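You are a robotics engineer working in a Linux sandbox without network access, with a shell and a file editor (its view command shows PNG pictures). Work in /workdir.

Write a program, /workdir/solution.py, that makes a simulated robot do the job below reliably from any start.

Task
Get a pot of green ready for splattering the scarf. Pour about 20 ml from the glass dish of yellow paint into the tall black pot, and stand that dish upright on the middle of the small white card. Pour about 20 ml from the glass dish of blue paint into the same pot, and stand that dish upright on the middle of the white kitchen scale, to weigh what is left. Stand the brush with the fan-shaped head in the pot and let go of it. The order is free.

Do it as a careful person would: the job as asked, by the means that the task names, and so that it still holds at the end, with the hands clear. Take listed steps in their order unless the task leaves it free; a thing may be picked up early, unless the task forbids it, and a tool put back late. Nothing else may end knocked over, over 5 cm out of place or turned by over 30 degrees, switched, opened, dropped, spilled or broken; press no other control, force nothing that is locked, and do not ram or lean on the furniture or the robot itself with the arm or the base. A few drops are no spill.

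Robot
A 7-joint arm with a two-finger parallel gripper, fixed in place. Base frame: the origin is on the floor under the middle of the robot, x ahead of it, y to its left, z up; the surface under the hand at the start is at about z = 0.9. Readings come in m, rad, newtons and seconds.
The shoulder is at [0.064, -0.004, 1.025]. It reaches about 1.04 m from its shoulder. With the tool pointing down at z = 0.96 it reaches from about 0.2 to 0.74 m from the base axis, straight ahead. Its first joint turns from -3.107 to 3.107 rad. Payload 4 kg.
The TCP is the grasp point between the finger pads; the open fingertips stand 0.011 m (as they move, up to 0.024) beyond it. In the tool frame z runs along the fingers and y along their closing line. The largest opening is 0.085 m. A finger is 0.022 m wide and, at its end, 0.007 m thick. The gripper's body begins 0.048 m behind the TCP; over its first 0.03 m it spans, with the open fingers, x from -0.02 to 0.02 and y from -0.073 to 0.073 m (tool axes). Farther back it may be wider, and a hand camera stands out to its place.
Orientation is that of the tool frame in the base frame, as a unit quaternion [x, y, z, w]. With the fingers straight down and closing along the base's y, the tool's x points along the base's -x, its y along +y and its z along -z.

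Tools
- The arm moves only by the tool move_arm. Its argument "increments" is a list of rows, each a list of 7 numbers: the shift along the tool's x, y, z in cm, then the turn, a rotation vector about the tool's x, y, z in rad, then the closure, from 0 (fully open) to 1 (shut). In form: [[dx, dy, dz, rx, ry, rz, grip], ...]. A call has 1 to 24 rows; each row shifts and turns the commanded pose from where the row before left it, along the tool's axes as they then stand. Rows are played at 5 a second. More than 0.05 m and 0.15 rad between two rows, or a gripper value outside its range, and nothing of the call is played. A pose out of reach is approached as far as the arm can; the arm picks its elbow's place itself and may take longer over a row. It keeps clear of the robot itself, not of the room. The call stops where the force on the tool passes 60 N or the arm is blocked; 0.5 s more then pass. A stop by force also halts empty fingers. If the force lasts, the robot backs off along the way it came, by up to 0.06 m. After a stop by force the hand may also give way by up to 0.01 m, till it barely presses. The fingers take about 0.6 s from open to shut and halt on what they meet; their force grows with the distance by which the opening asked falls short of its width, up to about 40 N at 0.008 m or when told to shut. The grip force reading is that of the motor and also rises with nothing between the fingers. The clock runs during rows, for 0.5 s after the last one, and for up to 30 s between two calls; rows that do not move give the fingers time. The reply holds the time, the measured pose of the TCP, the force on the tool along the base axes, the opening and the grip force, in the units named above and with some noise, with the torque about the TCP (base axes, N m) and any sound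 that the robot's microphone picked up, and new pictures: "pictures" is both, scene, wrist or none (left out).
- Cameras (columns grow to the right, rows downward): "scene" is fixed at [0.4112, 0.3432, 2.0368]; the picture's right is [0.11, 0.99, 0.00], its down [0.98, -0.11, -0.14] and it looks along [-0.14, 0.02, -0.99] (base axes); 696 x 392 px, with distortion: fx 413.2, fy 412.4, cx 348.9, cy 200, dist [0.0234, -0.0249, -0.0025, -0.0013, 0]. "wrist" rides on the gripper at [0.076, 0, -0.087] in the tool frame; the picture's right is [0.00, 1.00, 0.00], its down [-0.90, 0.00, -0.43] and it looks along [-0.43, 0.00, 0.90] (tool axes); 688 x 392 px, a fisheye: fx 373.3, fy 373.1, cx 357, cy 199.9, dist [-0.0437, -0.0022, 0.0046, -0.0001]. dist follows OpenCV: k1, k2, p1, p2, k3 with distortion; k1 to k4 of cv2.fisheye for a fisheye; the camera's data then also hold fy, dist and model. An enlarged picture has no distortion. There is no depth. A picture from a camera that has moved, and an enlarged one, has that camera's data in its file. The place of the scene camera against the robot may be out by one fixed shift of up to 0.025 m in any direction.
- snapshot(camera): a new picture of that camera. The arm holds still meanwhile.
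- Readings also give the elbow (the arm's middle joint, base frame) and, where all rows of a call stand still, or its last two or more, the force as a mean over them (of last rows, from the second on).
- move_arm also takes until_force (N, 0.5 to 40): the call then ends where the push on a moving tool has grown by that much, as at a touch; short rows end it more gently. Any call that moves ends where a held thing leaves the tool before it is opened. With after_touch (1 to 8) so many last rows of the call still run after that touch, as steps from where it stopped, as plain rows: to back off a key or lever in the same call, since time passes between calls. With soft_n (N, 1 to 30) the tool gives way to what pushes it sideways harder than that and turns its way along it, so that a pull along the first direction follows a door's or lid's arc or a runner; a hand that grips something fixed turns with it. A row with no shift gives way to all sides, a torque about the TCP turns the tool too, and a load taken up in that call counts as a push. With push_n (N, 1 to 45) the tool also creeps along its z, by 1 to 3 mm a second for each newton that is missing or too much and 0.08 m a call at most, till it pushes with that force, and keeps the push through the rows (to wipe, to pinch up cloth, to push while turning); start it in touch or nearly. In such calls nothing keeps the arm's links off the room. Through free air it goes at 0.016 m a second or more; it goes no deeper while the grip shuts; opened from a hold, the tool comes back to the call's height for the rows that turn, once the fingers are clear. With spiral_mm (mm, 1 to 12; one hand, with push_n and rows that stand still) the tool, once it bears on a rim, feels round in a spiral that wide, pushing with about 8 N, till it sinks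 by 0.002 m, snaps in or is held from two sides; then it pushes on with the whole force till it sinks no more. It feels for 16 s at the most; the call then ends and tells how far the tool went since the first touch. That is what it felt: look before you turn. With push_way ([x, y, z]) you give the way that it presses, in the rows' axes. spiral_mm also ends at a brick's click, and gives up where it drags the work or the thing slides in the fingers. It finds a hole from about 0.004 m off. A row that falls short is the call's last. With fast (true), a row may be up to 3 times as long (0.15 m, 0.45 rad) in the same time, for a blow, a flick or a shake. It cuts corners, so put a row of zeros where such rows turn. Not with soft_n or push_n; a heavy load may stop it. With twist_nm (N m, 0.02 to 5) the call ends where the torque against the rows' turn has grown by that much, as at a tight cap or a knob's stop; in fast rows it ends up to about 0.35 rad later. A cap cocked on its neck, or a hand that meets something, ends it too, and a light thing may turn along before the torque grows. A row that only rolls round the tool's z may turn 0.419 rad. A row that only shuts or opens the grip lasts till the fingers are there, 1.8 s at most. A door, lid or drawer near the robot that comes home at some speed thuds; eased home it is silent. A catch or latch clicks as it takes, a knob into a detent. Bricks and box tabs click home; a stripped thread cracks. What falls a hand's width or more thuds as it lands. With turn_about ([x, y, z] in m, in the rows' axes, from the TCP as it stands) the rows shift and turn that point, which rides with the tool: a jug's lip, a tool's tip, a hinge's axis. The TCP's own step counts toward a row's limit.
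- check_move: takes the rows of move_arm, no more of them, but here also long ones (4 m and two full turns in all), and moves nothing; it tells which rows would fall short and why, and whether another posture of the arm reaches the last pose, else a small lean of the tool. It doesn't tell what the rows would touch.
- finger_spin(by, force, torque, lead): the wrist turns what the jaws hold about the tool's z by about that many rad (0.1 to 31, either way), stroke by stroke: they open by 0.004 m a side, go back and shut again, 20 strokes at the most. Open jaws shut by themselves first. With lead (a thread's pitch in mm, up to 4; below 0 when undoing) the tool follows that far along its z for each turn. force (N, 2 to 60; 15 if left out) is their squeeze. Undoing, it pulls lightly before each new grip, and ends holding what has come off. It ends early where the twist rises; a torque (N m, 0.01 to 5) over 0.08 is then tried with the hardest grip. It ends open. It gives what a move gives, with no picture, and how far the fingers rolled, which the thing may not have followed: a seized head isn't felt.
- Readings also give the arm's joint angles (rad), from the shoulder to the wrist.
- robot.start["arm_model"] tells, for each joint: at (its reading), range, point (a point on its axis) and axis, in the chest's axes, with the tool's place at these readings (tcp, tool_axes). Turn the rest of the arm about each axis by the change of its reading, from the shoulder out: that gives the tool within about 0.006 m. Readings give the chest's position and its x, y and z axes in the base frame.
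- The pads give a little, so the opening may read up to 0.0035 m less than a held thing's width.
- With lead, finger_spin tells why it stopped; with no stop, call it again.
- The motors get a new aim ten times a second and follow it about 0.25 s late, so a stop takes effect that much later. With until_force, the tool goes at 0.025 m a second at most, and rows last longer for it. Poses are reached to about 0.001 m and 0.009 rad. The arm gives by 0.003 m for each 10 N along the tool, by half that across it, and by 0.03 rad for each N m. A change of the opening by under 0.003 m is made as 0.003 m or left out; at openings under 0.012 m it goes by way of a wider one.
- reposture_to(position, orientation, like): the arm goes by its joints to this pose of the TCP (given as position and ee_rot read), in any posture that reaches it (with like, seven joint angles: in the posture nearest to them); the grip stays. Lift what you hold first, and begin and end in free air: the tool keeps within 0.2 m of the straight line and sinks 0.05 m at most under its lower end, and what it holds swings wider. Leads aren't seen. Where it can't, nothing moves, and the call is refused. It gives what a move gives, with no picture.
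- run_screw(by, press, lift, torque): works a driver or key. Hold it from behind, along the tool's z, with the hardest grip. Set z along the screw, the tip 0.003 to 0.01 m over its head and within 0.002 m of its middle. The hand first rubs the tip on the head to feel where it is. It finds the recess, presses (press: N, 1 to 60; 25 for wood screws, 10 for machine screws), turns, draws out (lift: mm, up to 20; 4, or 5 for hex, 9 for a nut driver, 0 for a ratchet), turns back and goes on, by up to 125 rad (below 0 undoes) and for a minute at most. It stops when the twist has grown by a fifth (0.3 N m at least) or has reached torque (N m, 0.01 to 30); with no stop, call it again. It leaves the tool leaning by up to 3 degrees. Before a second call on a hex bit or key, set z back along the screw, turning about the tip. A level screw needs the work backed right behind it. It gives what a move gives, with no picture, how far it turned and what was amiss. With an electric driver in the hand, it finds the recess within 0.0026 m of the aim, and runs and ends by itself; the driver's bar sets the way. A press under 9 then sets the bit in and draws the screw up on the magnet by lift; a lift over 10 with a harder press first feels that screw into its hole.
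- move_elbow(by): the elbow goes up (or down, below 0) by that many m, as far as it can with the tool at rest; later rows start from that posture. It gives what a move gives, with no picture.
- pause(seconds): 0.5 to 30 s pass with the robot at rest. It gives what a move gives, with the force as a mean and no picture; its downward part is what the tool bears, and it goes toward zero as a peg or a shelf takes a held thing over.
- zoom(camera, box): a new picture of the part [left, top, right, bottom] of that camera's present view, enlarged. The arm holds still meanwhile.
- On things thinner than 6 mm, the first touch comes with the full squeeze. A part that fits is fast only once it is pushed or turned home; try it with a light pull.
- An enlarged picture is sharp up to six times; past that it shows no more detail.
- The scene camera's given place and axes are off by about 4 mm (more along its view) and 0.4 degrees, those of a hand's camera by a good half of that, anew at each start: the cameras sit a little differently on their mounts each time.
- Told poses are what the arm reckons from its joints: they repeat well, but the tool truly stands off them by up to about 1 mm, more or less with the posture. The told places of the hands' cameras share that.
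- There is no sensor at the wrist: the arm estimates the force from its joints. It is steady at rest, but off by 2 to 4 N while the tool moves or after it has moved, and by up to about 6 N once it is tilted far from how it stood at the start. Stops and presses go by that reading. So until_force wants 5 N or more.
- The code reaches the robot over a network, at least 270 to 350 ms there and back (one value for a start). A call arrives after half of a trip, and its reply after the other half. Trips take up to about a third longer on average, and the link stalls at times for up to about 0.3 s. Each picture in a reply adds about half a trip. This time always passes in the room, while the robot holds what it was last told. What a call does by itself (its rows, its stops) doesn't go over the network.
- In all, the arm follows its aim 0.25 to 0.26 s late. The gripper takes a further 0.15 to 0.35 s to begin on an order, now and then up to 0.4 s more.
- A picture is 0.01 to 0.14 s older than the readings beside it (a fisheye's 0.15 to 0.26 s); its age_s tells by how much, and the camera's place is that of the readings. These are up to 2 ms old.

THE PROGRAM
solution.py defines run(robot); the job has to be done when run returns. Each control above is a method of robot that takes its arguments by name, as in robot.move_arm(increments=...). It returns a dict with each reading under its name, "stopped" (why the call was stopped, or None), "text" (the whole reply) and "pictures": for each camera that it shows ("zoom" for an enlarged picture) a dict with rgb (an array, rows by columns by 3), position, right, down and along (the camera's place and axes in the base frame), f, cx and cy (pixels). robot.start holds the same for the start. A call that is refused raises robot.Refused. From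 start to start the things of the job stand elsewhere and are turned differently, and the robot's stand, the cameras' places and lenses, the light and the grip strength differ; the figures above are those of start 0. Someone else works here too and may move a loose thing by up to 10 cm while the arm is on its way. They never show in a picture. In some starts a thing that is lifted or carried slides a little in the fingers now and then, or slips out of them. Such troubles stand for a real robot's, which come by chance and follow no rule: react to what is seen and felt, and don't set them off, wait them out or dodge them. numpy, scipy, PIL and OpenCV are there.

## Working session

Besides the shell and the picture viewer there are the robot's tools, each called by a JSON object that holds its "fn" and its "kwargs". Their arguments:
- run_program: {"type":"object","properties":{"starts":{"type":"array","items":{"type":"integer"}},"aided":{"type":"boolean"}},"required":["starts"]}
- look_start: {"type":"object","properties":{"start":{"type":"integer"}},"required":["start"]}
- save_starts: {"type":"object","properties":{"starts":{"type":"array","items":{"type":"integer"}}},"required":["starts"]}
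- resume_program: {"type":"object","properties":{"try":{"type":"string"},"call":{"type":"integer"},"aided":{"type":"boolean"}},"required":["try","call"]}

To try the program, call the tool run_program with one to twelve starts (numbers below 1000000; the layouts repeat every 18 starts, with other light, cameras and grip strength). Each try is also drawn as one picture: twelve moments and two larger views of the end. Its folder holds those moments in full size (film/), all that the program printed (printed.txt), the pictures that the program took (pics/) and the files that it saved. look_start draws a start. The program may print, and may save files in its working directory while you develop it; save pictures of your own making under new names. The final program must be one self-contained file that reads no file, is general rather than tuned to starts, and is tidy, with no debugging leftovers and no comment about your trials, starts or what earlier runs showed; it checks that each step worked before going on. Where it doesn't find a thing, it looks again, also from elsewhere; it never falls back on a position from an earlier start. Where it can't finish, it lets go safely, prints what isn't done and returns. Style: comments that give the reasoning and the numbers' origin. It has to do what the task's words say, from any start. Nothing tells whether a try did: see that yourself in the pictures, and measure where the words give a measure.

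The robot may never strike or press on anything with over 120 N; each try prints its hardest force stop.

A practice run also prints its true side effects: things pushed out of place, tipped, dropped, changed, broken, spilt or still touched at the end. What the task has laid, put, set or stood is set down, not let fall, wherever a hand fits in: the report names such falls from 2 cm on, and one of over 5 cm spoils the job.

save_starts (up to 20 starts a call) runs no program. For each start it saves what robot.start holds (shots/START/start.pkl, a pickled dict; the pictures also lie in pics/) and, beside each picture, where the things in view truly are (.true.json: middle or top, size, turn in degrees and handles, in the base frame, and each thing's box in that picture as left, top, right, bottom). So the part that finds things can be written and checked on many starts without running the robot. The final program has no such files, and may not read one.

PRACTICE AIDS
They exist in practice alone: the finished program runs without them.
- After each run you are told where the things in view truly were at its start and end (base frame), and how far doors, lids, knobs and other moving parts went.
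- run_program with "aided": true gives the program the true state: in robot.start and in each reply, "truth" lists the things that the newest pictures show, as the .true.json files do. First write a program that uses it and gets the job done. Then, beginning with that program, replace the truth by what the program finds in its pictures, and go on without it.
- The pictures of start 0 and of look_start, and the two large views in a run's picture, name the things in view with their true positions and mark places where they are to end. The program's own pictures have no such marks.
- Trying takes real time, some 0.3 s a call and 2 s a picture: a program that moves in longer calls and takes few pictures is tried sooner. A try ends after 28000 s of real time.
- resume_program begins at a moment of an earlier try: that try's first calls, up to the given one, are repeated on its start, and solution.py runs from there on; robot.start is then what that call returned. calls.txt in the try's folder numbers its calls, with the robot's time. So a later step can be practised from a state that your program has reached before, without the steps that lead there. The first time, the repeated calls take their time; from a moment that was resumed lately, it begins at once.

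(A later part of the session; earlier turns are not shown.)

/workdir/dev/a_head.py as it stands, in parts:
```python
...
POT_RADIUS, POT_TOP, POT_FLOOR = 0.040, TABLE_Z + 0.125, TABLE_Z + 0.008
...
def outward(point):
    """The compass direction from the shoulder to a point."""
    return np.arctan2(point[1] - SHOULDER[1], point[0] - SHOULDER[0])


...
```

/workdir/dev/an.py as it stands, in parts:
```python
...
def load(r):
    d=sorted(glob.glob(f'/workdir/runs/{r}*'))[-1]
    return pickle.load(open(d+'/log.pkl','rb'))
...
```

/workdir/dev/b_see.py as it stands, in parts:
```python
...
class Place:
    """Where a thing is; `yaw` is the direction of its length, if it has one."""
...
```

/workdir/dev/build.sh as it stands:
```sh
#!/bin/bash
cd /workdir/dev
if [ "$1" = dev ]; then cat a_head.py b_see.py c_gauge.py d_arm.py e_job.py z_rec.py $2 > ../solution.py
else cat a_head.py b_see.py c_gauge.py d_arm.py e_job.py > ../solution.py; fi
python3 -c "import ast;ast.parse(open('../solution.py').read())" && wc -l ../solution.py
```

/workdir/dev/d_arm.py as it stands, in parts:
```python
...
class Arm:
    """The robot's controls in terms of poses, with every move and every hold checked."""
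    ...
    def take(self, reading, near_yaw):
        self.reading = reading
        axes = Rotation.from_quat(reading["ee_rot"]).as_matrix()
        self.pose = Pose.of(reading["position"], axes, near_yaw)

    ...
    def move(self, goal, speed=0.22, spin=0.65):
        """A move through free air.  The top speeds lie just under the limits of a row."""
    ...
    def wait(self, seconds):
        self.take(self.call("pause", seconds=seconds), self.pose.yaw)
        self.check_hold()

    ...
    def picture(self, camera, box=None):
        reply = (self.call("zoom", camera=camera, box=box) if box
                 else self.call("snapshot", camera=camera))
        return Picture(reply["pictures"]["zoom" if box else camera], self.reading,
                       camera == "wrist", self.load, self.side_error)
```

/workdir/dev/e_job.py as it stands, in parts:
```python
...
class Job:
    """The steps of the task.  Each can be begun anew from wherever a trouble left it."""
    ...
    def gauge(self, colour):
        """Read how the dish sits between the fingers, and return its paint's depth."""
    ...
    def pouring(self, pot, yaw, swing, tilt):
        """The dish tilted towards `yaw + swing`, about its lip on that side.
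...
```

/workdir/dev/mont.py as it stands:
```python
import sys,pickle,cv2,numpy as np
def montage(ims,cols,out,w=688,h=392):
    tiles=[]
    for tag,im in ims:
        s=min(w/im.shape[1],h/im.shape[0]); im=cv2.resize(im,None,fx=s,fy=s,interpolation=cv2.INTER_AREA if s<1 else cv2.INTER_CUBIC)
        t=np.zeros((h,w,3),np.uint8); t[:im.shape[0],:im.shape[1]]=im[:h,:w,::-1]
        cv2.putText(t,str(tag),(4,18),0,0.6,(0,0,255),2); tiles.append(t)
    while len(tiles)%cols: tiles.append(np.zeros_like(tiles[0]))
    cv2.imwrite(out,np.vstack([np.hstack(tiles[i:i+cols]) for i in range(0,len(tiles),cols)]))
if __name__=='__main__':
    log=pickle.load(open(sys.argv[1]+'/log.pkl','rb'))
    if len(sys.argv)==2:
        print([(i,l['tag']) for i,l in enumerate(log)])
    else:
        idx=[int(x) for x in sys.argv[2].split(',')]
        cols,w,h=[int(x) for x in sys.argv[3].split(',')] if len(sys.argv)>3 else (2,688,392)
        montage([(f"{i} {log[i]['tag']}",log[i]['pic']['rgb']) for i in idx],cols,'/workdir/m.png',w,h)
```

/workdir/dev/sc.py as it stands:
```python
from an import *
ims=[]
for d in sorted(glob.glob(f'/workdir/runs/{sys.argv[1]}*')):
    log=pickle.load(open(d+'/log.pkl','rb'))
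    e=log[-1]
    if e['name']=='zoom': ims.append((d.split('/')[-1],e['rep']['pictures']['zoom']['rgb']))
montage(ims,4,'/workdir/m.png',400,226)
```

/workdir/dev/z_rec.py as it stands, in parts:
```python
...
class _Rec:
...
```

{"fn": "run_program", "kwargs": {"starts": [9,10,11,12], "aided": true}}

```text
start 9: the program ran to its end; ended at 322 s after 179 calls; force stops 0; side effects: none; picture: runs/009_start9/film.png
truly, at the start (base frame, m): yellow paint dish middle [0.546, 0.292, 0.918], turned 36.0 degrees; brush pot middle [0.435, 0.398, 0.962], turned 130.0 degrees; blank gift card middle [0.655, 0.106, 0.9], turned 63.0 degrees; blue paint dish middle [0.29, 0.467, 0.918], turned -129.0 degrees; kitchen scale pan top [0.161, 0.543, 0.918], turned -45.0 degrees; fan brush middle [0.282, 0.253, 0.904], turned 131.0 degrees
truly, at the end (base frame, m): yellow paint dish middle [0.657, 0.106, 0.919], turned 15.0 degrees; brush pot middle [0.435, 0.398, 0.962], turned 130.0 degrees; blank gift card middle [0.655, 0.106, 0.9], turned 63.0 degrees; blue paint dish middle [0.162, 0.544, 0.936], turned -163.0 degrees; kitchen scale pan top [0.161, 0.543, 0.918], turned -45.0 degrees; fan brush middle [0.431, 0.416, 0.994], turned -72.0 degrees; kitchen scale tare button middle [0.126, 0.431, 0.919], slid to -0.0 (shut 0.0, open 0.002); kitchen scale middle [0.148, 0.53, 0.909], turned -45.0 degrees
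truly, parts that move: kitchen scale tare button slides from 0 (shut) to 2 (open) mm: -0 at the start, -0 to -0 on the way, -0 at the end
gauge t=40 pour yellow rim [-0.3  0.  -5.4] lean 20.5 depth 14.0
  gauge t=61 _w yellow rim [-0.5  0.  -6. ] lean 20.6 depth 18.9
  gauge t=63 _w yellow rim [-0.5  0.  -5.9] lean 20.4 depth 18.9
  gauge t=65 _w yellow rim [-0.6  0.  -5.8] lean 20.4 depth 18.9
  gauge t=67 _w yellow rim [-0.5  0.  -5.8] lean 20.6 depth 19.0
  gauge t=69 _w yellow rim [-0.5  0.  -5.8] lean 20.5 depth 19.0
  gauge t=71 _w yellow rim [-0.5  0.  -5.8] lean 20.5 depth 19.0
  gauge t=72 _w yellow rim [-0.5  0.  -5.8] lean 20.5 depth 19.0
  gauge t=74 _w yellow rim [-0.5  0.  -5.8] lean 20.5 depth 19.0
  gauge t=76 pour yellow rim [-0.5  0.  -5.8] lean 20.6 depth 19.0
  gauge t=98 _w yellow rim [-0.7  0.  -5.7] lean 20.6 depth 20.5
  gauge t=100 _w yellow rim [-0.6  0.  -5.9] lean 20.6 depth 20.5
  gauge t=102 _w yellow rim [-0.6  0.  -5.9] lean 20.6 depth 20.6
  gauge t=104 _w yellow rim [-0.6  0.  -5.9] lean 20.6 depth 20.5
  gauge t=105 _w yellow rim [-0.6  0.  -5.9] lean 20.6 depth 20.5
  gauge t=107 _w yellow rim [-0.6  0.  -5.9] lean 20.6 depth 20.5
  gauge t=109 _w yellow rim [-0.6  0.  -5.9] lean 20.6 depth 20.5
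  gauge t=111 _w yellow rim [-0.6  0.  -5.9] lean 20.6 depth 20.5
  gauge t=113 pour yellow rim [-0.6  0.  -5.9] lean 20.7 depth 20.5
  gauge t=121 stand_dish yellow rim [ 0.7 -0.  -5.1] lean 20.4 depth 19.5
  gauge t=136 stand_dish yellow rim [ 0.6 -0.  -5.1] lean 20.4 depth 20.4
Poured 20.2 ml of yellow; the dish stands 2 mm from the middle of the card.
  gauge t=158 pick_dish blue rim [ 1.2  0.  -2.9] lean 20.0 depth 12.1
  gauge t=166 pour blue rim [ 1.8  0.  -4.1] lean 20.0 depth 12.1
  gauge t=176 pour blue rim [ 1.2  0.  -4.7] lean 19.6 depth 12.2
  gauge t=195 _w blue rim [ 2.1  0.  -4.3] lean 20.8 depth 18.7
  gauge t=197 _w blue rim [ 2.   0.  -4.2] lean 20.6 depth 18.7
  gauge t=199 _w blue rim [ 2.   0.  -4.2] lean 20.6 depth 18.7
  gauge t=201 _w blue rim [ 2.   0.  -4.2] lean 20.6 depth 18.7
  gauge t=203 _w blue rim [ 2.   0.  -4.3] lean 20.7 depth 18.8
  gauge t=205 _w blue rim [ 1.9  0.  -4.3] lean 20.2 depth 18.8
  gauge t=207 _w blue rim [ 2.   0.  -4.3] lean 20.7 depth 18.8
  gauge t=209 _w blue rim [ 2.   0.  -4.2] lean 20.5 depth 18.8
  gauge t=211 pour blue rim [ 2.   0.  -4.3] lean 20.5 depth 18.8
  gauge t=215 stand_dish blue rim [ 2.2  0.  -4.1] lean 20.5 depth 18.8
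  gauge t=230 stand_dish blue rim [ 2.5  0.  -4.5] lean 20.2 depth 19.1
Poured 19.9 ml of blue; the dish stands 2 mm from the middle of the scale.
The brush stands in the pot.

start 10: the program ran to its end; ended at 374 s after 213 calls; force stops 0; side effects: none; picture: runs/009_start10/film.png
truly, at the start (base frame, m): yellow paint dish middle [0.472, 0.249, 0.918], turned -154.0 degrees; brush pot middle [0.36, 0.338, 0.962], turned 142.0 degrees; blank gift card middle [0.501, 0.103, 0.9], turned -151.0 degrees; blue paint dish middle [0.206, 0.429, 0.918], turned -121.0 degrees; kitchen scale pan top [0.09, 0.543, 0.918], turned -45.0 degrees; fan brush middle [0.313, 0.227, 0.904], turned -36.0 degrees
truly, at the end (base frame, m): yellow paint dish middle [0.501, 0.103, 0.919], turned -152.0 degrees; brush pot middle [0.36, 0.338, 0.962], turned 142.0 degrees; blank gift card middle [0.501, 0.103, 0.9], turned -151.0 degrees; blue paint dish middle [0.091, 0.543, 0.936], turned -128.0 degrees; kitchen scale pan top [0.09, 0.543, 0.918], turned -45.0 degrees; fan brush middle [0.355, 0.355, 0.995], turned -71.0 degrees; kitchen scale tare button middle [0.056, 0.431, 0.919], slid to -0.0 (shut 0.0, open 0.002); kitchen scale middle [0.078, 0.53, 0.909], turned -45.0 degrees
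truly, parts that move: kitchen scale tare button slides from 0 (shut) to 2 (open) mm: -0 at the start, -0 to -0 on the way, -0 at the end
5  0.  17.4] lean 20.3 depth 19.4
  gauge t=95 _w yellow rim [-7.2  0.  17.4] lean 21.6 depth 21.1
  gauge t=97 _w yellow rim [-7.4  0.  17.6] lean 21.3 depth 21.1
  gauge t=99 _w yellow rim [-7.4  0.  17.7] lean 21.6 depth 21.2
  gauge t=101 _w yellow rim [-7.4  0.  17.6] lean 21.5 depth 21.1
  gauge t=103 _w yellow rim [-7.4  0.  17.6] lean 21.5 depth 21.1
  gauge t=104 _w yellow rim [-7.4  0.  17.6] lean 21.7 depth 21.2
  gauge t=106 _w yellow rim [-7.4  0.  17.6] lean 21.6 depth 21.1
  gauge t=108 _w yellow rim [-7.4  0.  17.6] lean 21.6 depth 21.2
  gauge t=110 pour yellow rim [-7.4  0.  17.6] lean 21.8 depth 21.2
  gauge t=118 stand_dish yellow rim [-7.2 -0.  18.1] lean 21.1 depth 20.9
  gauge t=132 stand_dish yellow rim [-7.  -0.  17.6] lean 21.1 depth 20.9
Poured 21.1 ml of yellow; the dish stands 1 mm from the middle of the card.
  gauge t=152 pick_dish blue rim [ 1.4 -0.  -2.2] lean 20.0 depth 12.0
  gauge t=160 pour blue rim [ 1.9  0.  -4.5] lean 20.0 depth 12.0
  gauge t=169 pour blue rim [ 2.1  0.  -5.2] lean 20.1 depth 12.1
  gauge t=187 _w blue rim [ 1.8  0.  -4.9] lean 19.5 depth 16.3
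  gauge t=189 _w blue rim [ 1.7  0.  -4.8] lean 19.6 depth 16.5
  gauge t=191 _w blue rim [ 1.7  0.  -4.8] lean 19.6 depth 16.5
  gauge t=193 _w blue rim [ 1.6  0.  -4.8] lean 19.3 depth 16.5
  gauge t=195 _w blue rim [ 1.6  0.  -4.8] lean 19.2 depth 16.6
  gauge t=197 _w blue rim [ 1.6  0.  -4.8] lean 19.3 depth 16.6
  gauge t=199 _w blue rim [ 1.8  0.  -4.7] lean 19.7 depth 16.6
  gauge t=201 _w blue rim [ 1.8  0.  -4.8] lean 19.8 depth 16.5
  gauge t=203 pour blue rim [ 1.8  0.  -4.7] lean 19.7 depth 16.5
  gauge t=223 _w blue rim [ 2.1  0.  -4.5] lean 20.5 depth 20.4
  gauge t=225 _w blue rim [ 2.   0.  -4.4] lean 20.5 depth 20.4
  gauge t=227 _w blue rim [ 2.   0.  -4.4] lean 20.5 depth 20.5
  gauge t=229 _w blue rim [ 2.   0.  -4.4] lean 20.5 depth 20.5
  gauge t=230 _w blue rim [ 1.9  0.  -4.5] lean 20.4 depth 20.5
  gauge t=232 _w blue rim [ 2.   0.  -4.4] lean 20.6 depth 20.5
  gauge t=234 _w blue rim [ 2.   0.  -4.4] lean 20.6 depth 20.5
  gauge t=236 _w blue rim [ 2.   0.  -4.4] lean 20.4 depth 20.5
  gauge t=238 pour blue rim [ 1.9  0.  -4.4] lean 20.6 depth 20.5
  gauge t=245 stand_dish blue rim [ 2.5  0.  -5.1] lean 20.0 depth 20.4
  gauge t=258 stand_dish blue rim [ 2.7 -0.  -4.6] lean 20.1 depth 20.0
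Poured 22.8 ml of blue; the dish stands 0 mm from the middle of the scale.
Trouble: the arm falls short of its pose.
The brush stands in the pot.

start 11: the program ran to its end; ended at 276 s after 156 calls; force stops 0; side effects: none; picture: runs/009_start11/film.png
truly, at the start (base frame, m): yellow paint dish middle [0.532, 0.251, 0.918], turned 141.0 degrees; brush pot middle [0.419, 0.38, 0.962], turned 172.0 degrees; blank gift card middle [0.568, 0.012, 0.9], turned -14.0 degrees; blue paint dish middle [0.276, 0.448, 0.918], turned -67.0 degrees; kitchen scale pan top [0.126, 0.578, 0.918], turned -45.0 degrees; fan brush middle [0.329, 0.219, 0.904], turned 128.0 degrees
truly, at the end (base frame, m): yellow paint dish middle [0.57, 0.011, 0.919], turned 114.0 degrees; brush pot middle [0.419, 0.38, 0.962], turned 171.0 degrees; blank gift card middle [0.568, 0.012, 0.9], turned -15.0 degrees; blue paint dish middle [0.128, 0.581, 0.936], turned -48.0 degrees; kitchen scale pan top [0.126, 0.578, 0.918], turned -45.0 degrees; fan brush middle [0.416, 0.398, 0.994], turned -73.0 degrees; kitchen scale tare button middle [0.091, 0.466, 0.919], slid to -0.0 (shut 0.0, open 0.002); kitchen scale middle [0.113, 0.566, 0.909], turned -45.0 degrees
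truly, parts that move: kitchen scale tare button slides from 0 (shut) to 2 (open) mm: -0 at the start, -0 to -0 on the way, -0 at the end
  gauge t=22 pick_dish yellow rim [ 0.9 -0.  -7.7] lean 20.2 depth 13.5
  gauge t=30 pour yellow rim [-0.4  0.  -4.6] lean 21.6 depth 13.2
  gauge t=39 pour yellow rim [-0.5  0.  -5. ] lean 20.8 depth 14.3
  gauge t=59 _w yellow rim [-0.8  0.  -4.7] lean 20.6 depth 20.3
  gauge t=61 _w yellow rim [-0.8  0.  -4.8] lean 20.6 depth 20.3
  gauge t=62 _w yellow rim [-0.8  0.  -4.8] lean 20.6 depth 20.3
  gauge t=64 _w yellow rim [-0.7  0.  -4.8] lean 20.8 depth 20.4
  gauge t=66 _w yellow rim [-0.8  0.  -4.8] lean 20.8 depth 20.4
  gauge t=68 _w yellow rim [-0.7  0.  -4.8] lean 21.0 depth 20.4
  gauge t=70 _w yellow rim [-0.7  0.  -4.8] lean 21.1 depth 20.3
  gauge t=72 _w yellow rim [-0.7  0.  -4.8] lean 21.1 depth 20.3
  gauge t=74 pour yellow rim [-0.7  0.  -4.7] lean 21.1 depth 20.3
  gauge t=82 stand_dish yellow rim [-0.5  0.  -4.6] lean 22.0 depth 20.0
  gauge t=96 stand_dish yellow rim [-0.6  0.  -5.1] lean 22.1 depth 20.5
Poured 19.9 ml of yellow; the dish stands 3 mm from the middle of the card.
  gauge t=116 pick_dish blue rim [ 2.  -0.  -7.9] lean 20.0 depth 12.3
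  gauge t=124 pour blue rim [ 0.2  0.  -4.7] lean 18.5 depth 12.6
  gauge t=133 pour blue rim [ 0.8  0.  -4.5] lean 19.6 depth 11.8
  gauge t=151 _w blue rim [ 0.6  0.  -4.1] lean 20.5 depth 19.6
  gauge t=153 _w blue rim [ 0.6  0.  -4.2] lean 20.5 depth 19.6
  gauge t=155 _w blue rim [ 0.6  0.  -4.2] lean 20.4 depth 19.6
  gauge t=157 _w blue rim [ 0.6  0.  -4.2] lean 20.4 depth 19.6
  gauge t=159 _w blue rim [ 0.6  0.  -4.2] lean 20.6 depth 19.7
  gauge t=161 _w blue rim [ 0.7  0.  -4.2] lean 20.7 depth 19.7
  gauge t=163 _w blue rim [ 0.6  0.  -4.2] lean 20.3 depth 19.7
  gauge t=165 _w blue rim [ 0.6  0.  -4.2] lean 20.4 depth 19.7
  gauge t=166 pour blue rim [ 0.6  0.  -4.2] lean 20.5 depth 19.7
  gauge t=171 stand_dish blue rim [ 0.5  0.  -5.4] lean 20.1 depth 19.6
  gauge t=185 stand_dish blue rim [ 0.4  0.  -4.7] lean 19.9 depth 19.8
Poured 21.3 ml of blue; the dish stands 5 mm from the middle of the scale.
The brush stands in the pot.

start 12: the program ran to its end; ended at 427 s after 210 calls; force stops 0; side effects: none; picture: runs/009_start12/film.png
truly, at the start (base frame, m): yellow paint dish middle [0.621, -0.104, 0.918], turned -4.0 degrees; brush pot middle [0.549, -0.01, 0.962], turned -86.0 degrees; blank gift card middle [0.586, -0.432, 0.9], turned -19.0 degrees; blue paint dish middle [0.56, 0.133, 0.918], turned -174.0 degrees; kitchen scale pan top [0.548, 0.32, 0.918], turned -90.0 degrees; fan brush middle [0.463, -0.154, 0.904], turned 158.0 degrees; kitchen scale tare button middle [0.444, 0.265, 0.919], slid to -0.0 (shut 0.0, open 0.002)
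truly, at the end (base frame, m): yellow paint dish middle [0.588, -0.434, 0.919], turned -113.0 degrees; brush pot middle [0.549, -0.01, 0.962], turned -86.0 degrees; blank gift card middle [0.586, -0.432, 0.9], turned -19.0 degrees; blue paint dish middle [0.549, 0.321, 0.936], turned -134.0 degrees; kitchen scale pan top [0.548, 0.32, 0.918], turned -90.0 degrees; fan brush middle [0.558, 0.005, 0.994], turned -125.0 degrees; kitchen scale tare button middle [0.444, 0.265, 0.919], slid to -0.0 (shut 0.0, open 0.002); kitchen scale middle [0.53, 0.32, 0.909], turned -90.0 degrees
truly, parts that move: kitchen scale tare button slides from 0 (shut) to 2 (open) mm: -0 at the start, -0 to -0 on the way, -0 at the end
.5 depth 13.9
  gauge t=66 _w yellow rim [-0.4 -0.  -5.4] lean 20.8 depth 19.8
  gauge t=68 _w yellow rim [-0.5 -0.  -5.2] lean 20.8 depth 19.8
  gauge t=71 _w yellow rim [-0.5 -0.  -5.2] lean 20.9 depth 19.9
  gauge t=73 _w yellow rim [-0.5 -0.  -5.2] lean 20.9 depth 19.9
  gauge t=75 _w yellow rim [-0.5 -0.  -5.2] lean 20.9 depth 19.9
  gauge t=77 _w yellow rim [-0.5 -0.  -5.2] lean 21.0 depth 19.9
  gauge t=79 _w yellow rim [-0.6 -0.  -5.2] lean 20.8 depth 20.0
  gauge t=81 _w yellow rim [-0.6 -0.  -5.2] lean 20.8 depth 20.0
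  gauge t=84 pour yellow rim [-0.5 -0.  -5.3] lean 20.9 depth 19.9
  gauge t=92 stand_dish yellow rim [-1.9  0.  -6. ] lean 20.1 depth 19.7
  gauge t=108 stand_dish yellow rim [-1.9  0.  -6.1] lean 19.8 depth 20.0
Poured 17.9 ml of yellow; the dish stands 3 mm from the middle of the card.
  gauge t=132 pick_dish blue rim [-0.5  0.  -3.2] lean 19.9 depth 12.2
  gauge t=140 pour blue rim [ 0.1  0.  -5.4] lean 21.2 depth 11.9
  gauge t=149 pour blue rim [ 0.6 -0.  -5.2] lean 19.7 depth 13.0
  gauge t=168 _w blue rim [ 1.1 -0.  -4.9] lean 19.7 depth 17.9
  gauge t=170 _w blue rim [ 1. -0. -5.] lean 19.7 depth 17.9
  gauge t=173 _w blue rim [ 1. -0. -5.] lean 19.8 depth 17.9
  gauge t=175 _w blue rim [ 1. -0. -5.] lean 19.7 depth 17.9
  gauge t=177 _w blue rim [ 1.  -0.  -4.9] lean 19.7 depth 17.9
  gauge t=179 _w blue rim [ 1. -0. -5.] lean 19.7 depth 18.0
  gauge t=181 _w blue rim [ 1.1 -0.  -5.1] lean 19.8 depth 17.9
  gauge t=184 _w blue rim [ 1. -0. -5.] lean 19.7 depth 18.0
  gauge t=186 pour blue rim [ 1.1 -0.  -5. ] lean 19.8 depth 17.9
  gauge t=206 _w blue rim [ 0.7 -0.  -4.9] lean 20.2 depth 20.4
  gauge t=208 _w blue rim [ 0.6 -0.  -4.8] lean 20.1 depth 20.4
  gauge t=211 _w blue rim [ 0.6 -0.  -4.8] lean 20.2 depth 20.4
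  gauge t=213 _w blue rim [ 0.6 -0.  -4.8] lean 20.2 depth 20.4
  gauge t=215 _w blue rim [ 0.6 -0.  -4.8] lean 20.2 depth 20.4
  gauge t=217 _w blue rim [ 0.6 -0.  -4.8] lean 20.1 depth 20.4
  gauge t=219 _w blue rim [ 0.6 -0.  -4.8] lean 20.2 depth 20.4
  gauge t=221 _w blue rim [ 0.6 -0.  -4.8] lean 20.2 depth 20.4
  gauge t=223 pour blue rim [ 0.8 -0.  -4.7] lean 20.9 depth 20.4
  gauge t=228 stand_dish blue rim [-0.1 -0.  -5.2] lean 19.8 depth 20.1
  gauge t=243 stand_dish blue rim [ 0.3  0.  -5.5] lean 19.7 depth 20.3
Poured 23.1 ml of blue; the dish stands 1 mm from the middle of the scale.
Trouble: brush is no longer where it was.
Trouble: the brush is not in the fingers.
The brush stands in the pot.
```

```bash
cd /workdir/dev; head -8 ../runs/009_start10/printed.txt; python3 an.py 009_start10 calls 0 24 | cut -c1-200;  python3 an.py 009_start10 calls 92 113 | cut -c1-200; python3 an.py 009_start10 calls 160 215 | cut -c1-200
```

```text
  gauge t=22 pick_dish yellow rim [-1.1 -0.  -3.8] lean 20.0 depth 13.5
  gauge t=30 pour yellow rim [-6.5 -0.  17.6] lean 22.2 depth 12.0
  gauge t=39 pour yellow rim [-6.6  0.  17.3] lean 21.0 depth 12.2
  gauge t=59 _w yellow rim [-7.6  0.  17.4] lean 20.1 depth 19.3
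  gauge t=61 _w yellow rim [-7.7  0.  17.5] lean 20.1 depth 19.3
  gauge t=63 _w yellow rim [-7.7  0.  17.5] lean 20.2 depth 19.3
  gauge t=65 _w yellow rim [-7.6  0.  17.4] lean 20.0 depth 19.4
  gauge t=66 _w yellow rim [-7.6  0.  17.4] lean 20.1 depth 19.3
  0 start     t  0.0 [0.403  0.2214 1.2363] y 180 l -0.0 op0.0851 g 0.0 Fz 0.0 
  1 reposture t 11.8 [0.3836 0.1901 1.17  ] y  31 l 19.9 op0.0851 g 0.0 Fz 0.6 unwind
  2 move_arm  t 13.2 [0.3836 0.1902 1.17  ] y  31 l 19.9 op0.0851 g 0.0 Fz 0.4 pick_dish>locate>move
  3 snapshot  pick_dish>locate>picture
  4 check_mov pick_dish>dish_pose>roomiest>can_follow
  5 move_arm  t 15.9 [0.4717 0.2488 1.0898] y  11 l 20.1 op0.0851 g 0.1 Fz-0.5 pick_dish>move
  6 snapshot  pick_dish>confirm>picture
  7 move_arm  t 18.6 [0.4732 0.2493 0.9634] y  11 l 20.0 op0.0851 g 0.0 Fz 0.5 pick_dish>move
  8 snapshot  pick_dish>_f>picture
  9 move_arm  t 22.1 [0.4739 0.2493 0.9306] y  11 l 20.0 op0.0851 g 0.1 Fz 0.2 pick_dish>_f>feel
 10 snapshot  pick_dish>_f>picture
 11 zoom      pick_dish>_g>gauge>picture
 12 move_arm  t 25.0 [0.474  0.2493 0.931 ] y  11 l 20.1 op0.0660 g31.9 Fz 2.7 pick_dish>fingers Y[0.472, 0.25, 0.918]/0
 13 move_arm  t 30.0 [0.4744 0.2496 1.0896] y  11 l 19.7 op0.0664 g32.1 Fz-2.3 pick_dish>move Y[0.474, 0.25, 1.053]/0
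 14 zoom      _p>pour>_g>gauge>picture
 15 move_arm  t 32.9 [0.3018 0.2686 1.1701] y  48 l 20.0 op0.0664 g31.1 Fz-2.6 _p>pour>locate>move Y[0.301, 0.269, 1.134]/0
 16 snapshot  _p>pour>locate>picture Y[0.302, 0.269, 1.134]/0
 17 check_mov _p>pour>can_follow Y[0.302, 0.27, 1.133]/0
 18 move_arm  t 38.7 [0.3826 0.3173 1.0935] y 139 l 22.2 op0.0664 g31.8 Fz-2.0 _p>pour>move Y[0.381, 0.319, 1.057]/2
 19 zoom      _p>pour>_g>gauge>picture Y[0.381, 0.32, 1.057]/2
 20 snapshot  _p>pour>confirm>picture Y[0.381, 0.319, 1.057]/2
 21 move_arm  t 41.3 [0.3821 0.32   1.0933] y 138 l 21.2 op0.0664 g31.8 Fz-2.0 _p>pour>move Y[0.381, 0.321, 1.057]/1
 22 move_arm  t 44.7 [0.3757 0.3259 1.104 ] y 138 l  1.1 op0.0664 g32.4 Fz-1.0 _p>pour>move Y[0.384, 0.319, 1.069]/19
 23 move_arm  t 48.1 [0.3679 0.3327 1.1109] y 139 l-18.8 op0.0664 g31.7 Fz-0.9 _p>pour>move Y[0.384, 0.319, 1.082]/39
 24 pause     t 53.9 [0.3681 0.3325 1.111 ] y 139 l-18.7 op0.0664 g32.1 Fz-0.9 _p>pour>_w>wait Y[0.384, 0.318, 1.082]/39
 92 zoom      pick_dish>_g>gauge>picture
 93 move_arm  t154.9 [0.2074 0.427  0.9311] y  92 l 20.1 op0.0684 g31.7 Fz 2.5 pick_dish>fingers B[0.207, 0.429, 0.918]/0
 94 move_arm  t160.0 [0.2077 0.4259 1.0893] y  91 l 20.1 op0.0684 g31.4 Fz-3.6 pick_dish>move B[0.207, 0.428, 1.077]/0
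 95 zoom      _p>pour>_g>gauge>picture B[0.207, 0.428, 1.076]/0
 96 move_arm  t163.2 [0.3    0.2688 1.1705] y  49 l 19.6 op0.0684 g31.9 Fz-2.4 _p>pour>locate>move B[0.3, 0.27, 1.158]/1
 97 snapshot  _p>pour>locate>picture B[0.3, 0.271, 1.158]/1
 98 check_mov _p>pour>can_follow
 99 move_arm  t168.9 [0.3816 0.3195 1.0703] y 139 l 20.2 op0.0684 g31.3 Fz-1.1 _p>pour>move B[0.38, 0.321, 1.058]/1
100 zoom      _p>pour>_g>gauge>picture
101 snapshot  _p>pour>confirm>picture
102 move_arm  t171.3 [0.3815 0.3196 1.0698] y 139 l 20.1 op0.0684 g31.8 Fz-1.0 _p>pour>move B[0.38, 0.321, 1.057]/1
103 move_arm  t176.8 [0.379  0.3229 1.0911] y 138 l-16.6 op0.0680 g31.5 Fz-2.1 _p>pour>move B[0.383, 0.319, 1.079]/36
104 pause     t182.6 [0.379  0.3228 1.0911] y 138 l-16.5 op0.0680 g30.8 Fz-1.9 _p>pour>_w>wait
105 move_arm  t187.4 [0.3816 0.3194 1.0685] y 139 l 20.3 op0.0680 g30.8 Fz-0.9 _p>pour>move B[0.38, 0.321, 1.056]/1
106 zoom      _p>pour>_w>_g>gauge>picture
107 pause     t189.2 [0.3815 0.3195 1.0688] y 139 l 20.2 op0.0680 g30.9 Fz-0.8 _p>pour>_w>wait
108 zoom      _p>pour>_w>_g>gauge>picture
109 pause     t191.2 [0.3815 0.3195 1.0688] y 139 l 20.2 op0.0680 g31.1 Fz-0.8 _p>pour>_w>wait
110 zoom      _p>pour>_w>_g>gauge>picture
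111 pause     t193.1 [0.3815 0.3195 1.0688] y 139 l 20.2 op0.0680 g31.2 Fz-0.8 _p>pour>_w>wait
112 zoom      _p>pour>_w>_g>gauge>picture
113 pause     t195.0 [0.3815 0.3195 1.0688] y 139 l 20.2 op0.0680 g30.6 Fz-0.8 _p>pour>_w>wait
160 snapshot  middle_of>locate>picture
161 snapshot  picture
162 move_arm  t267.8 [0.2012 0.1726 1.1701] y  52 l 19.7 op0.0851 g 0.1 Fz-0.9 pick_brush>locate>move
163 snapshot  pick_brush>locate>picture
164 move_arm  t270.5 [0.2252 0.1498 1.1704] y  43 l 19.8 op0.0851 g 0.0 Fz 0.3 pick_brush>locate>move
165 snapshot  pick_brush>locate>picture
166 check_mov pick_brush>roomiest>can_follow
167 move_arm  t276.6 [0.3105 0.2285 1.0996] y -36 l 11.9 op0.0851 g 0.0 Fz 0.9 pick_brush>move
168 snapshot  pick_brush>confirm>picture
169 move_arm  t280.7 [0.2576 0.2683 1.0899] y -36 l 12.0 op0.0343 g 0.0 Fz-0.5 pick_brush>move
170 move_arm  t282.6 [0.2588 0.2683 1.0053] y -36 l 12.0 op0.0343 g 0.0 Fz-0.1 pick_brush>move
171 move_arm  t284.6 [0.2588 0.2685 1.0905] y -36 l 12.2 op0.0343 g 0.1 Fz 0.2 move
172 move_arm  t286.6 [0.2588 0.2685 1.0903] y -36 l 12.2 op0.0851 g 0.0 Fz 0.2 fingers
173 move_arm  t290.8 [0.2267 0.1517 1.1699] y  43 l 20.1 op0.0851 g 0.0 Fz-0.8 pick_brush>locate>move
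174 snapshot  pick_brush>locate>picture
175 check_mov pick_brush>roomiest>can_follow
176 move_arm  t296.9 [0.3104 0.2278 1.0999] y -36 l 12.2 op0.0851 g 0.1 Fz 1.1 pick_brush>move
177 snapshot  pick_brush>confirm>picture
178 move_arm  t299.6 [0.2588 0.2683 1.0905] y -36 l 11.6 op0.0337 g 0.0 Fz 0.6 pick_brush>move
179 move_arm  t303.0 [0.2597 0.2678 0.9402] y -36 l 12.2 op0.0337 g 0.0 Fz 0.0 pick_brush>move
180 snapshot  pick_brush>_f>picture
181 move_arm  t306.9 [0.259  0.2677 0.9251] y -36 l 12.2 op0.0337 g 0.4 Fz 0.9 pick_brush>_f>feel STOP stopped in row 13: the force on the tool
182 move_arm  t308.6 [0.2591 0.2677 0.9251] y -36 l 12.2 op0.0337 g 0.1 Fz 0.8 pick_brush>_f>feel STOP stopped in row 4: the force on the tool 
183 snapshot  pick_brush>_f>picture
184 move_arm  t310.5 [0.2589 0.2673 0.9265] y -36 l 12.2 op0.0337 g 0.0 Fz-0.1 pick_brush>move
185 move_arm  t312.5 [0.2586 0.2674 0.9271] y -36 l 11.8 op0.0053 g29.6 Fz 0.6 pick_brush>fingers F[0.313, 0.228, 0.904]/1
186 move_arm  t317.7 [0.2576 0.2685 1.0897] y -36 l 12.2 op0.0053 g29.3 Fz-0.5 pick_brush>move F[0.315, 0.228, 1.066]/1
187 move_arm  t322.1 [0.3001 0.27   1.1696] y  49 l 19.9 op0.0053 g29.8 Fz-1.0 locate>move F[0.348, 0.326, 1.156]/7
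188 snapshot  locate>picture
189 check_mov <genexpr>>can_follow
190 move_arm  t329.1 [0.2272 0.3946 1.1262] y -11 l 15.9 op0.0053 g29.5 Fz 1.0 move F[0.297, 0.381, 1.107]/3
191 move_arm  t332.6 [0.3111 0.4874 1.0833] y -71 l 12.2 op0.0053 g29.3 Fz-0.2 move F[0.333, 0.421, 1.059]/1
192 move_arm  t336.9 [0.3583 0.3473 1.2197] y -71 l-65.9 op0.0053 g29.8 Fz-1.1 move F[0.355, 0.356, 1.146]/79
193 move_arm  t338.3 [0.3546 0.3554 1.2093] y -72 l-65.9 op0.0053 g29.1 Fz-0.7 move F[0.352, 0.364, 1.136]/79
194 move_arm  t341.1 [0.3608 0.3378 1.1169] y -71 l-65.4 op0.0053 g29.8 Fz 0.5 move F[0.358, 0.346, 1.043]/78
195 snapshot  _f>picture F[0.358, 0.346, 1.044]/78
196 move_arm  t345.0 [0.3628 0.3329 1.0844] y -71 l-65.5 op0.0053 g28.8 Fz-0.1 _f>feel F[0.36, 0.341, 1.011]/78
197 move_arm  t347.4 [0.3628 0.3319 1.0737] y -71 l-65.8 op0.0053 g29.4 Fz-1.4 _f>feel STOP stopped in row 8: the force on the tool  F[0.36, 0.34, 1.001]/78
198 move_arm  t349.1 [0.363  0.3315 1.0729] y -71 l-66.0 op0.0053 g29.3 Fz 0.0 _f>feel STOP stopped in row 5: the force on the tool  F[0.361, 0.339, 1.0]/77
199 snapshot  _f>picture
200 snapshot  picture
201 move_arm  t352.1 [0.3631 0.3315 1.073 ] y -71 l-66.1 op0.0592 g 0.0 Fz-0.2 fingers F[0.355, 0.355, 0.995]/66
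202 pause     t353.9 [0.3631 0.3315 1.073 ] y -71 l-66.1 op0.0592 g 0.0 Fz-0.1 _w>wait
203 move_arm  t356.1 [0.3866 0.262  1.1054] y -71 l-66.0 op0.0592 g 0.0 Fz-1.4 move
204 move_arm  t357.5 [0.3855 0.2624 1.1705] y -71 l-65.9 op0.0851 g 0.0 Fz-2.2 move
205 move_arm  t359.0 [0.3857 0.2624 1.17  ] y -71 l-66.0 op0.0851 g 0.1 Fz-2.3 back_off>move
206 move_arm  t360.4 [0.3857 0.2624 1.17  ] y -71 l-66.0 op0.0851 g 0.1 Fz-2.3 back_off>move
207 move_arm  t364.0 [0.3863 0.2626 1.1708] y -71 l -0.1 op0.0851 g 0.0 Fz 0.7 back_off>move
208 move_arm  t367.4 [0.3432 0.2681 1.1698] y -11 l  9.8 op0.0851 g 0.0 Fz 0.4 locate>move
209 move_arm  t370.8 [0.3003 0.2688 1.1702] y  49 l 19.8 op0.0851 g 0.0 Fz-0.9 locate>move
210 snapshot  locate>picture
211 snapshot  picture
212 snapshot  
213 zoom      
```

```bash
cd /workdir/dev; python3 an.py 009_start12 calls 132 215 | cut -c1-220; python3 sc.py 009
```

```text
132 snapshot  stand_dish>set_down>_f>picture
133 move_arm  t243.3 [0.5493 0.3212 0.9486] y  34 l 19.7 op0.0850 g 0.2 Fz 0.3 stand_dish>set_down>fingers
134 zoom      stand_dish>_g>gauge>picture
135 move_arm  t246.0 [0.5487 0.3203 1.0904] y  33 l 19.8 op0.0850 g 0.1 Fz 0.3 stand_dish>move
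136 move_arm  t248.2 [0.4378 0.2571 1.1688] y  35 l 20.4 op0.0850 g 0.0 Fz-0.3 middle_of>locate>move
137 snapshot  middle_of>locate>picture
138 snapshot  picture
139 move_arm  t254.7 [ 0.3505 -0.1015  1.171 ] y -20 l 20.0 op0.0850 g 0.1 Fz 0.7 pick_brush>locate>move
140 snapshot  pick_brush>locate>picture
141 check_mov pick_brush>roomiest>can_follow
142 move_arm  t261.4 [ 0.4078 -0.1279  1.1356] y  69 l 15.9 op0.0850 g 0.0 Fz 0.3 pick_brush>move
143 move_arm  t266.1 [ 0.4642 -0.1557  1.0999] y 157 l 12.1 op0.0850 g 0.1 Fz 0.6 pick_brush>move
144 snapshot  pick_brush>confirm>picture
145 move_arm  t269.1 [ 0.4642 -0.1555  1.1   ] y 157 l 12.1 op0.0850 g 0.1 Fz 1.6 move
146 move_arm  t273.9 [ 0.41   -0.1354  1.1345] y  68 l 16.0 op0.0850 g 0.1 Fz 1.1 pick_brush>locate>move
147 move_arm  t278.7 [ 0.3569 -0.1141  1.17  ] y -22 l 20.0 op0.0850 g 0.0 Fz 2.7 pick_brush>locate>move
148 snapshot  pick_brush>locate>picture
149 check_mov pick_brush>roomiest>can_follow
150 move_arm  t285.7 [ 0.4114 -0.1344  1.1349] y  68 l 16.2 op0.0850 g 0.1 Fz 0.7 pick_brush>move
151 move_arm  t290.5 [ 0.4644 -0.1556  1.1002] y 158 l 12.0 op0.0850 g 0.0 Fz 1.6 pick_brush>move
152 snapshot  pick_brush>confirm>picture
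153 move_arm  t293.9 [ 0.522  -0.1805  1.0898] y 157 l 12.1 op0.0338 g 0.0 Fz 1.0 pick_brush>move
154 move_arm  t296.3 [ 0.523  -0.1791  0.9407] y 157 l 12.1 op0.0338 g 0.1 Fz-0.2 pick_brush>move F[0.481, -0.215, 0.904]/1
155 snapshot  pick_brush>_f>picture F[0.489, -0.238, 0.904]/1
156 move_arm  t300.9 [ 0.5221 -0.1797  0.9248] y 157 l 12.0 op0.0338 g 0.2 Fz 1.6 pick_brush>_f>feel STOP stopped in row 14: the force on the tool
157 move_arm  t302.8 [ 0.522  -0.1797  0.9248] y 157 l 12.0 op0.0338 g 0.2 Fz 1.7 pick_brush>_f>feel STOP stopped in row 5: the force on the tool 
158 snapshot  pick_brush>_f>picture
159 move_arm  t304.9 [ 0.5219 -0.1795  0.9268] y 157 l 11.9 op0.0338 g 0.1 Fz 1.0 pick_brush>move
160 move_arm  t306.9 [ 0.5219 -0.1795  0.9268] y 157 l 12.0 op0.0000 g31.8 Fz 0.7 pick_brush>fingers
161 move_arm  t310.0 [ 0.5216 -0.1803  1.0899] y 158 l 11.9 op0.0000 g31.8 Fz-2.0 move
162 move_arm  t312.3 [ 0.5215 -0.1803  1.0897] y 158 l 11.9 op0.0853 g 0.0 Fz-1.9 fingers
163 move_arm  t317.0 [ 0.4387 -0.1464  1.1298] y  68 l 16.0 op0.0853 g 0.1 Fz-0.1 pick_brush>locate>move
164 move_arm  t321.8 [ 0.357  -0.1136  1.1701] y -21 l 19.8 op0.0853 g 0.0 Fz 0.8 pick_brush>locate>move
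165 snapshot  pick_brush>locate>picture
166 snapshot  pick_brush>locate>hints>picture
167 move_arm  t327.3 [ 0.3719 -0.2268  1.1703] y   0 l 20.0 op0.0853 g 0.0 Fz-0.1 pick_brush>locate>move
168 snapshot  pick_brush>locate>picture
169 check_mov pick_brush>roomiest>can_follow would fall short: row 12 (row 12: joint 6, 7 at its end (1 is at the shoulder); short by 0
170 check_mov pick_brush>roomiest>can_follow
171 move_arm  t334.9 [ 0.4307 -0.2357  1.1345] y-102 l 16.0 op0.0853 g 0.0 Fz 1.6 pick_brush>move
172 move_arm  t340.3 [ 0.491  -0.2402  1.1001] y 155 l 12.2 op0.0853 g 0.0 Fz 0.7 pick_brush>move
173 snapshot  pick_brush>confirm>picture
174 move_arm  t343.8 [ 0.5425 -0.2639  1.0906] y 155 l -0.0 op0.0346 g 0.1 Fz 0.8 pick_brush>move
175 move_arm  t346.3 [ 0.5421 -0.2644  0.9405] y 155 l  0.1 op0.0346 g 0.0 Fz 1.8 pick_brush>move
176 snapshot  pick_brush>_f>picture
177 move_arm  t351.3 [ 0.542  -0.2646  0.923 ] y 155 l  0.1 op0.0346 g 0.0 Fz 1.3 pick_brush>_f>feel STOP stopped in row 17: the force on the tool
178 move_arm  t353.4 [ 0.5421 -0.2646  0.9231] y 154 l -0.1 op0.0346 g 0.1 Fz 1.0 pick_brush>_f>feel STOP stopped in row 5: the force on the tool 
179 snapshot  pick_brush>_f>picture
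180 move_arm  t355.4 [ 0.5422 -0.2647  0.9251] y 154 l -0.2 op0.0346 g 0.0 Fz 0.5 pick_brush>move
181 move_arm  t357.4 [ 0.5422 -0.2647  0.9251] y 154 l -0.2 op0.0061 g39.7 Fz 0.6 pick_brush>fingers F[0.489, -0.239, 0.904]/1
182 move_arm  t362.7 [ 0.5422 -0.2636  1.0892] y 155 l -0.3 op0.0061 g39.7 Fz 2.3 pick_brush>move F[0.488, -0.238, 1.068]/1
183 move_arm  t368.0 [ 0.5191 -0.1223  1.1303] y-103 l  9.4 op0.0061 g39.8 Fz 0.6 locate>move F[0.505, -0.183, 1.12]/9
184 move_arm  t373.3 [ 0.4595 -0.0075  1.1697] y  -1 l 19.5 op0.0061 g40.2 Fz 0.8 locate>move F[0.523, -0.009, 1.17]/19
185 snapshot  locate>picture
186 check_mov <genexpr>>can_follow
187 move_arm  t377.9 [0.4926 0.1262 1.1255] y -61 l 10.1 op0.0061 g39.6 Fz 0.9 move F[0.523, 0.072, 1.115]/10
188 move_arm  t381.5 [0.6035 0.1214 1.0807] y-121 l -0.3 op0.0061 g39.9 Fz 0.8 move F[0.573, 0.071, 1.06]/2
189 move_arm  t385.8 [ 5.294e-01 -4.000e-04  1.215e+00] y-122 l-78.2 op0.0061 g39.9 Fz-0.8 move F[0.534, 0.007, 1.152]/79
190 move_arm  t387.3 [0.5581 0.007  1.2052] y-121 l-78.7 op0.0061 g39.7 Fz-2.0 move F[0.563, 0.015, 1.142]/79
191 move_arm  t390.3 [ 0.5493 -0.0095  1.1131] y-121 l-77.8 op0.0061 g40.3 Fz-1.5 move F[0.553, -0.003, 1.05]/78
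192 snapshot  _f>picture
193 move_arm  t394.4 [ 0.5471 -0.0142  1.0811] y-121 l-77.8 op0.0061 g40.5 Fz-1.8 _f>feel F[0.551, -0.007, 1.018]/78
194 move_arm  t397.3 [ 0.5442 -0.0155  1.0626] y-121 l-78.2 op0.0061 g40.1 Fz-1.0 _f>feel STOP stopped in row 10: the force on the tool F[0.548, -0.009, 1.0]/77
195 move_arm  t399.1 [ 0.5437 -0.016   1.0625] y-121 l-78.6 op0.0061 g39.8 Fz-0.4 _f>feel STOP stopped in row 4: the force on the tool  F[0.547, -0.01, 1.0]/77
196 snapshot  _f>picture
197 snapshot  picture
198 move_arm  t402.4 [ 0.5435 -0.016   1.0624] y-121 l-78.6 op0.0590 g 0.0 Fz-1.6 fingers F[0.558, 0.005, 0.994]/66
199 pause     t404.4 [ 0.5436 -0.016   1.0624] y-121 l-78.6 op0.0590 g 0.0 Fz-1.5 _w>wait
200 move_arm  t406.7 [ 0.5032 -0.0836  1.0782] y-121 l-78.4 op0.0590 g 0.1 Fz-1.5 move
201 move_arm  t408.4 [ 0.5029 -0.0823  1.1709] y-121 l-78.4 op0.0853 g 0.0 Fz-2.1 move
202 move_arm  t409.9 [ 0.5032 -0.0824  1.1702] y-121 l-78.5 op0.0853 g 0.0 Fz-2.0 back_off>move
203 move_arm  t411.4 [ 0.4761 -0.0777  1.1704] y-121 l-78.4 op0.0853 g 0.1 Fz-1.2 back_off>move
204 move_arm  t415.7 [ 0.4771 -0.0774  1.1703] y-121 l -0.1 op0.0853 g 0.1 Fz 0.6 back_off>move
205 move_arm  t419.3 [ 0.4682 -0.0418  1.1704] y -61 l 10.0 op0.0853 g 0.0 Fz 0.0 locate>move
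206 move_arm  t422.8 [ 0.4573 -0.0093  1.1695] y  -1 l 19.6 op0.0853 g 0.0 Fz 1.0 locate>move
207 snapshot  locate>picture
208 snapshot  picture
209 snapshot  
210 zoom      
```

View /workdir/m.png

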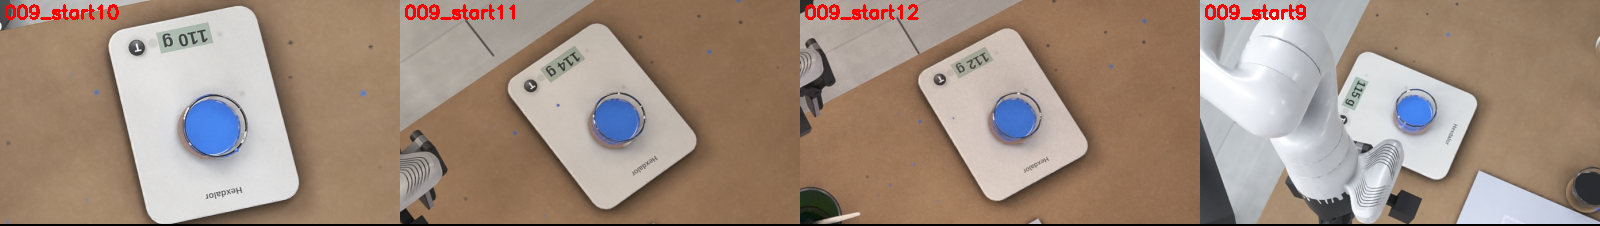

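```bash
cd /workdir/dev; python3 - <<'E'
from an import *
log=load('009_start10'); print(log[170]['rep']['text']); print(log[169]['rep']['joint angles'],log[170]['rep']['joint angles'],log[178]['rep']['joint angles'],log[179]['rep']['joint angles'])
print(log[102]['rep']['text']); print(log[104]['rep']['text'])
E
sed -n 100,106p ../runs/009_start10/calls.txt
cat > z_x2.py <<'E'
def run(robot):
    r = _Rec(robot)
    try:
        arm = Arm.__new__(Arm); arm.robot, arm.grip, arm.load, arm.side_error = r, 1.0, "dish", 0.0
        arm.take(robot.start, np.radians(139))
        job = Job.__new__(Job); job.arm = arm
        job.rim, job.level_lean, job.eye_error = np.array([2.1, 0, -5.2]) / 1000, np.radians(20.1), -0.003
        pot = Place([0.36, 0.338, POT_TOP]); yaw = outward(pot.point) + np.pi / 2
        P = lambda t: job.pouring(pot, yaw, 0.0, np.radians(t))
        EXP(job, arm, P)
    finally:
        pickle.dump(r.log, open('log.pkl', 'wb'))
E
cat > z_x3.py <<'E'
def EXP(job, arm, P):
    arm.move(P(36.7), spin=0.22)
    for k in range(8):
        arm.picture("wrist", [150, 0, 560, 392])
    arm.move(P(0), spin=0.26); arm.wait(1.0)
    job.gauge("blue")
E
./build.sh dev "z_x2.py z_x3.py"
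```

```text
clock: 282.6
position: [0.2588, 0.2683, 1.0053]
ee_rot: [0.946, -0.307, 0.1, 0.031]
ft_force: [-0.6, 1.2, -0.1]
moment: [-0.22, -0.14, -0.21]
opening: 0.0343
gripper_force: 0.0
joint angles: [-1.525, -0.168, -2.491, 1.868, 0.12, 1.147, -1.649]
elbow: [0.04, 0.0732, 1.439]
out of reach, approached as far as the arm can: row 5 (row 5: the arm would meet the robot's body; short by 0.019 m and 0.0 rad)
joints allow a turn about the tool's z of: [1.222, -4.712]
chest position: [0.0002, 0.0, 1.0248]
chest axes: [[1.0, 0.0, 0.0], [0.0, 1.0, 0.0], [0.0, 0.0, 1.0]]
[-1.553, -0.091, -2.557, 1.658, 0.162, 1.421, -1.658] [-1.525, -0.168, -2.491, 1.868, 0.12, 1.147, -1.649] [-1.51, -0.101, -2.492, 1.648, 0.145, 1.428, -1.637] [-1.972, -0.22, -3.0, 2.012, 0.225, 0.942, -1.789]
clock: 171.3
position: [0.3815, 0.3196, 1.0698]
ee_rot: [0.347, 0.922, 0.063, -0.163]
ft_force: [0.5, 0.4, -1.0]
moment: [0.11, 0.06, -0.07]
opening: 0.0684
gripper_force: 31.8
joint angles: [0.389, 0.41, -0.253, 1.339, -0.244, 1.485, 1.826]
elbow: [0.216, 0.0581, 1.4111]
joints allow a turn about the tool's z of: [5.236, -2.269]
chest position: [0.0002, 0.0, 1.0248]
chest axes: [[1.0, 0.0, 0.0], [0.0, 1.0, 0.0], [0.0, 0.0, 1.0]]
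clock: 182.6
position: [0.379, 0.3228, 1.0911]
ee_rot: [0.351, 0.925, -0.051, 0.134]
ft_force: [-0.4, 1.1, -1.9]
mean force: [-0.4, 1.07, -1.97]
moment: [-0.08, -0.17, -0.17]
opening: 0.068
gripper_force: 30.8
joint angles: [0.85, 0.361, -0.201, 1.316, 0.354, 1.531, 1.353]
elbow: [0.1619, 0.107, 1.419]
chest position: [0.0002, 0.0, 1.0248]
chest axes: [[1.0, 0.0, 0.0], [0.0, 1.0, 0.0], [0.0, 0.0, 1.0]]
100 169.2 s zoom
101 169.8 s snapshot
102 171.3 s move_arm
103 176.8 s move_arm
104 182.6 s pause
105 187.4 s move_arm
106 187.7 s zoom
1077 ../solution.py
```

{"fn": "resume_program", "kwargs": {"try": "009_start10", "call": 102, "aided": true}}

```text
start 10: the program ran to its end; ended at 188 s after 12 calls; force stops 0; side effects: blue dish is still touched; picture: runs/010_start10/film.png
truly, at the start (base frame, m): yellow paint dish middle [0.472, 0.249, 0.918], turned -154.0 degrees; brush pot middle [0.36, 0.338, 0.962], turned 142.0 degrees; blank gift card middle [0.501, 0.103, 0.9], turned -151.0 degrees; blue paint dish middle [0.206, 0.429, 0.918], turned -121.0 degrees; kitchen scale pan top [0.09, 0.543, 0.918], turned -45.0 degrees; fan brush middle [0.313, 0.227, 0.904], turned -36.0 degrees
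truly, at the end (base frame, m): yellow paint dish middle [0.501, 0.103, 0.919], turned -152.0 degrees; brush pot middle [0.36, 0.338, 0.962], turned 142.0 degrees; blank gift card middle [0.501, 0.103, 0.9], turned -151.0 degrees; blue paint dish middle [0.38, 0.321, 1.057], turned -77.0 degrees; kitchen scale pan top [0.09, 0.543, 0.918], turned -45.0 degrees; fan brush middle [0.313, 0.227, 0.904], turned -36.0 degrees; kitchen scale tare button middle [0.056, 0.431, 0.919], slid to -0.0 (shut 0.0, open 0.002); kitchen scale middle [0.078, 0.53, 0.909], turned -45.0 degrees
truly, parts that move: kitchen scale tare button slides from 0 (shut) to 2 (open) mm: -0 at the start, -0 to -0 on the way, -0 at the end
  gauge t=187 EXP blue rim [ 1.7  0.  -4.6] lean 19.5 depth 15.9
```

```bash
cd /workdir/dev; python3 an.py 010 pics all 5,380,364
```

```text
(no output)
```

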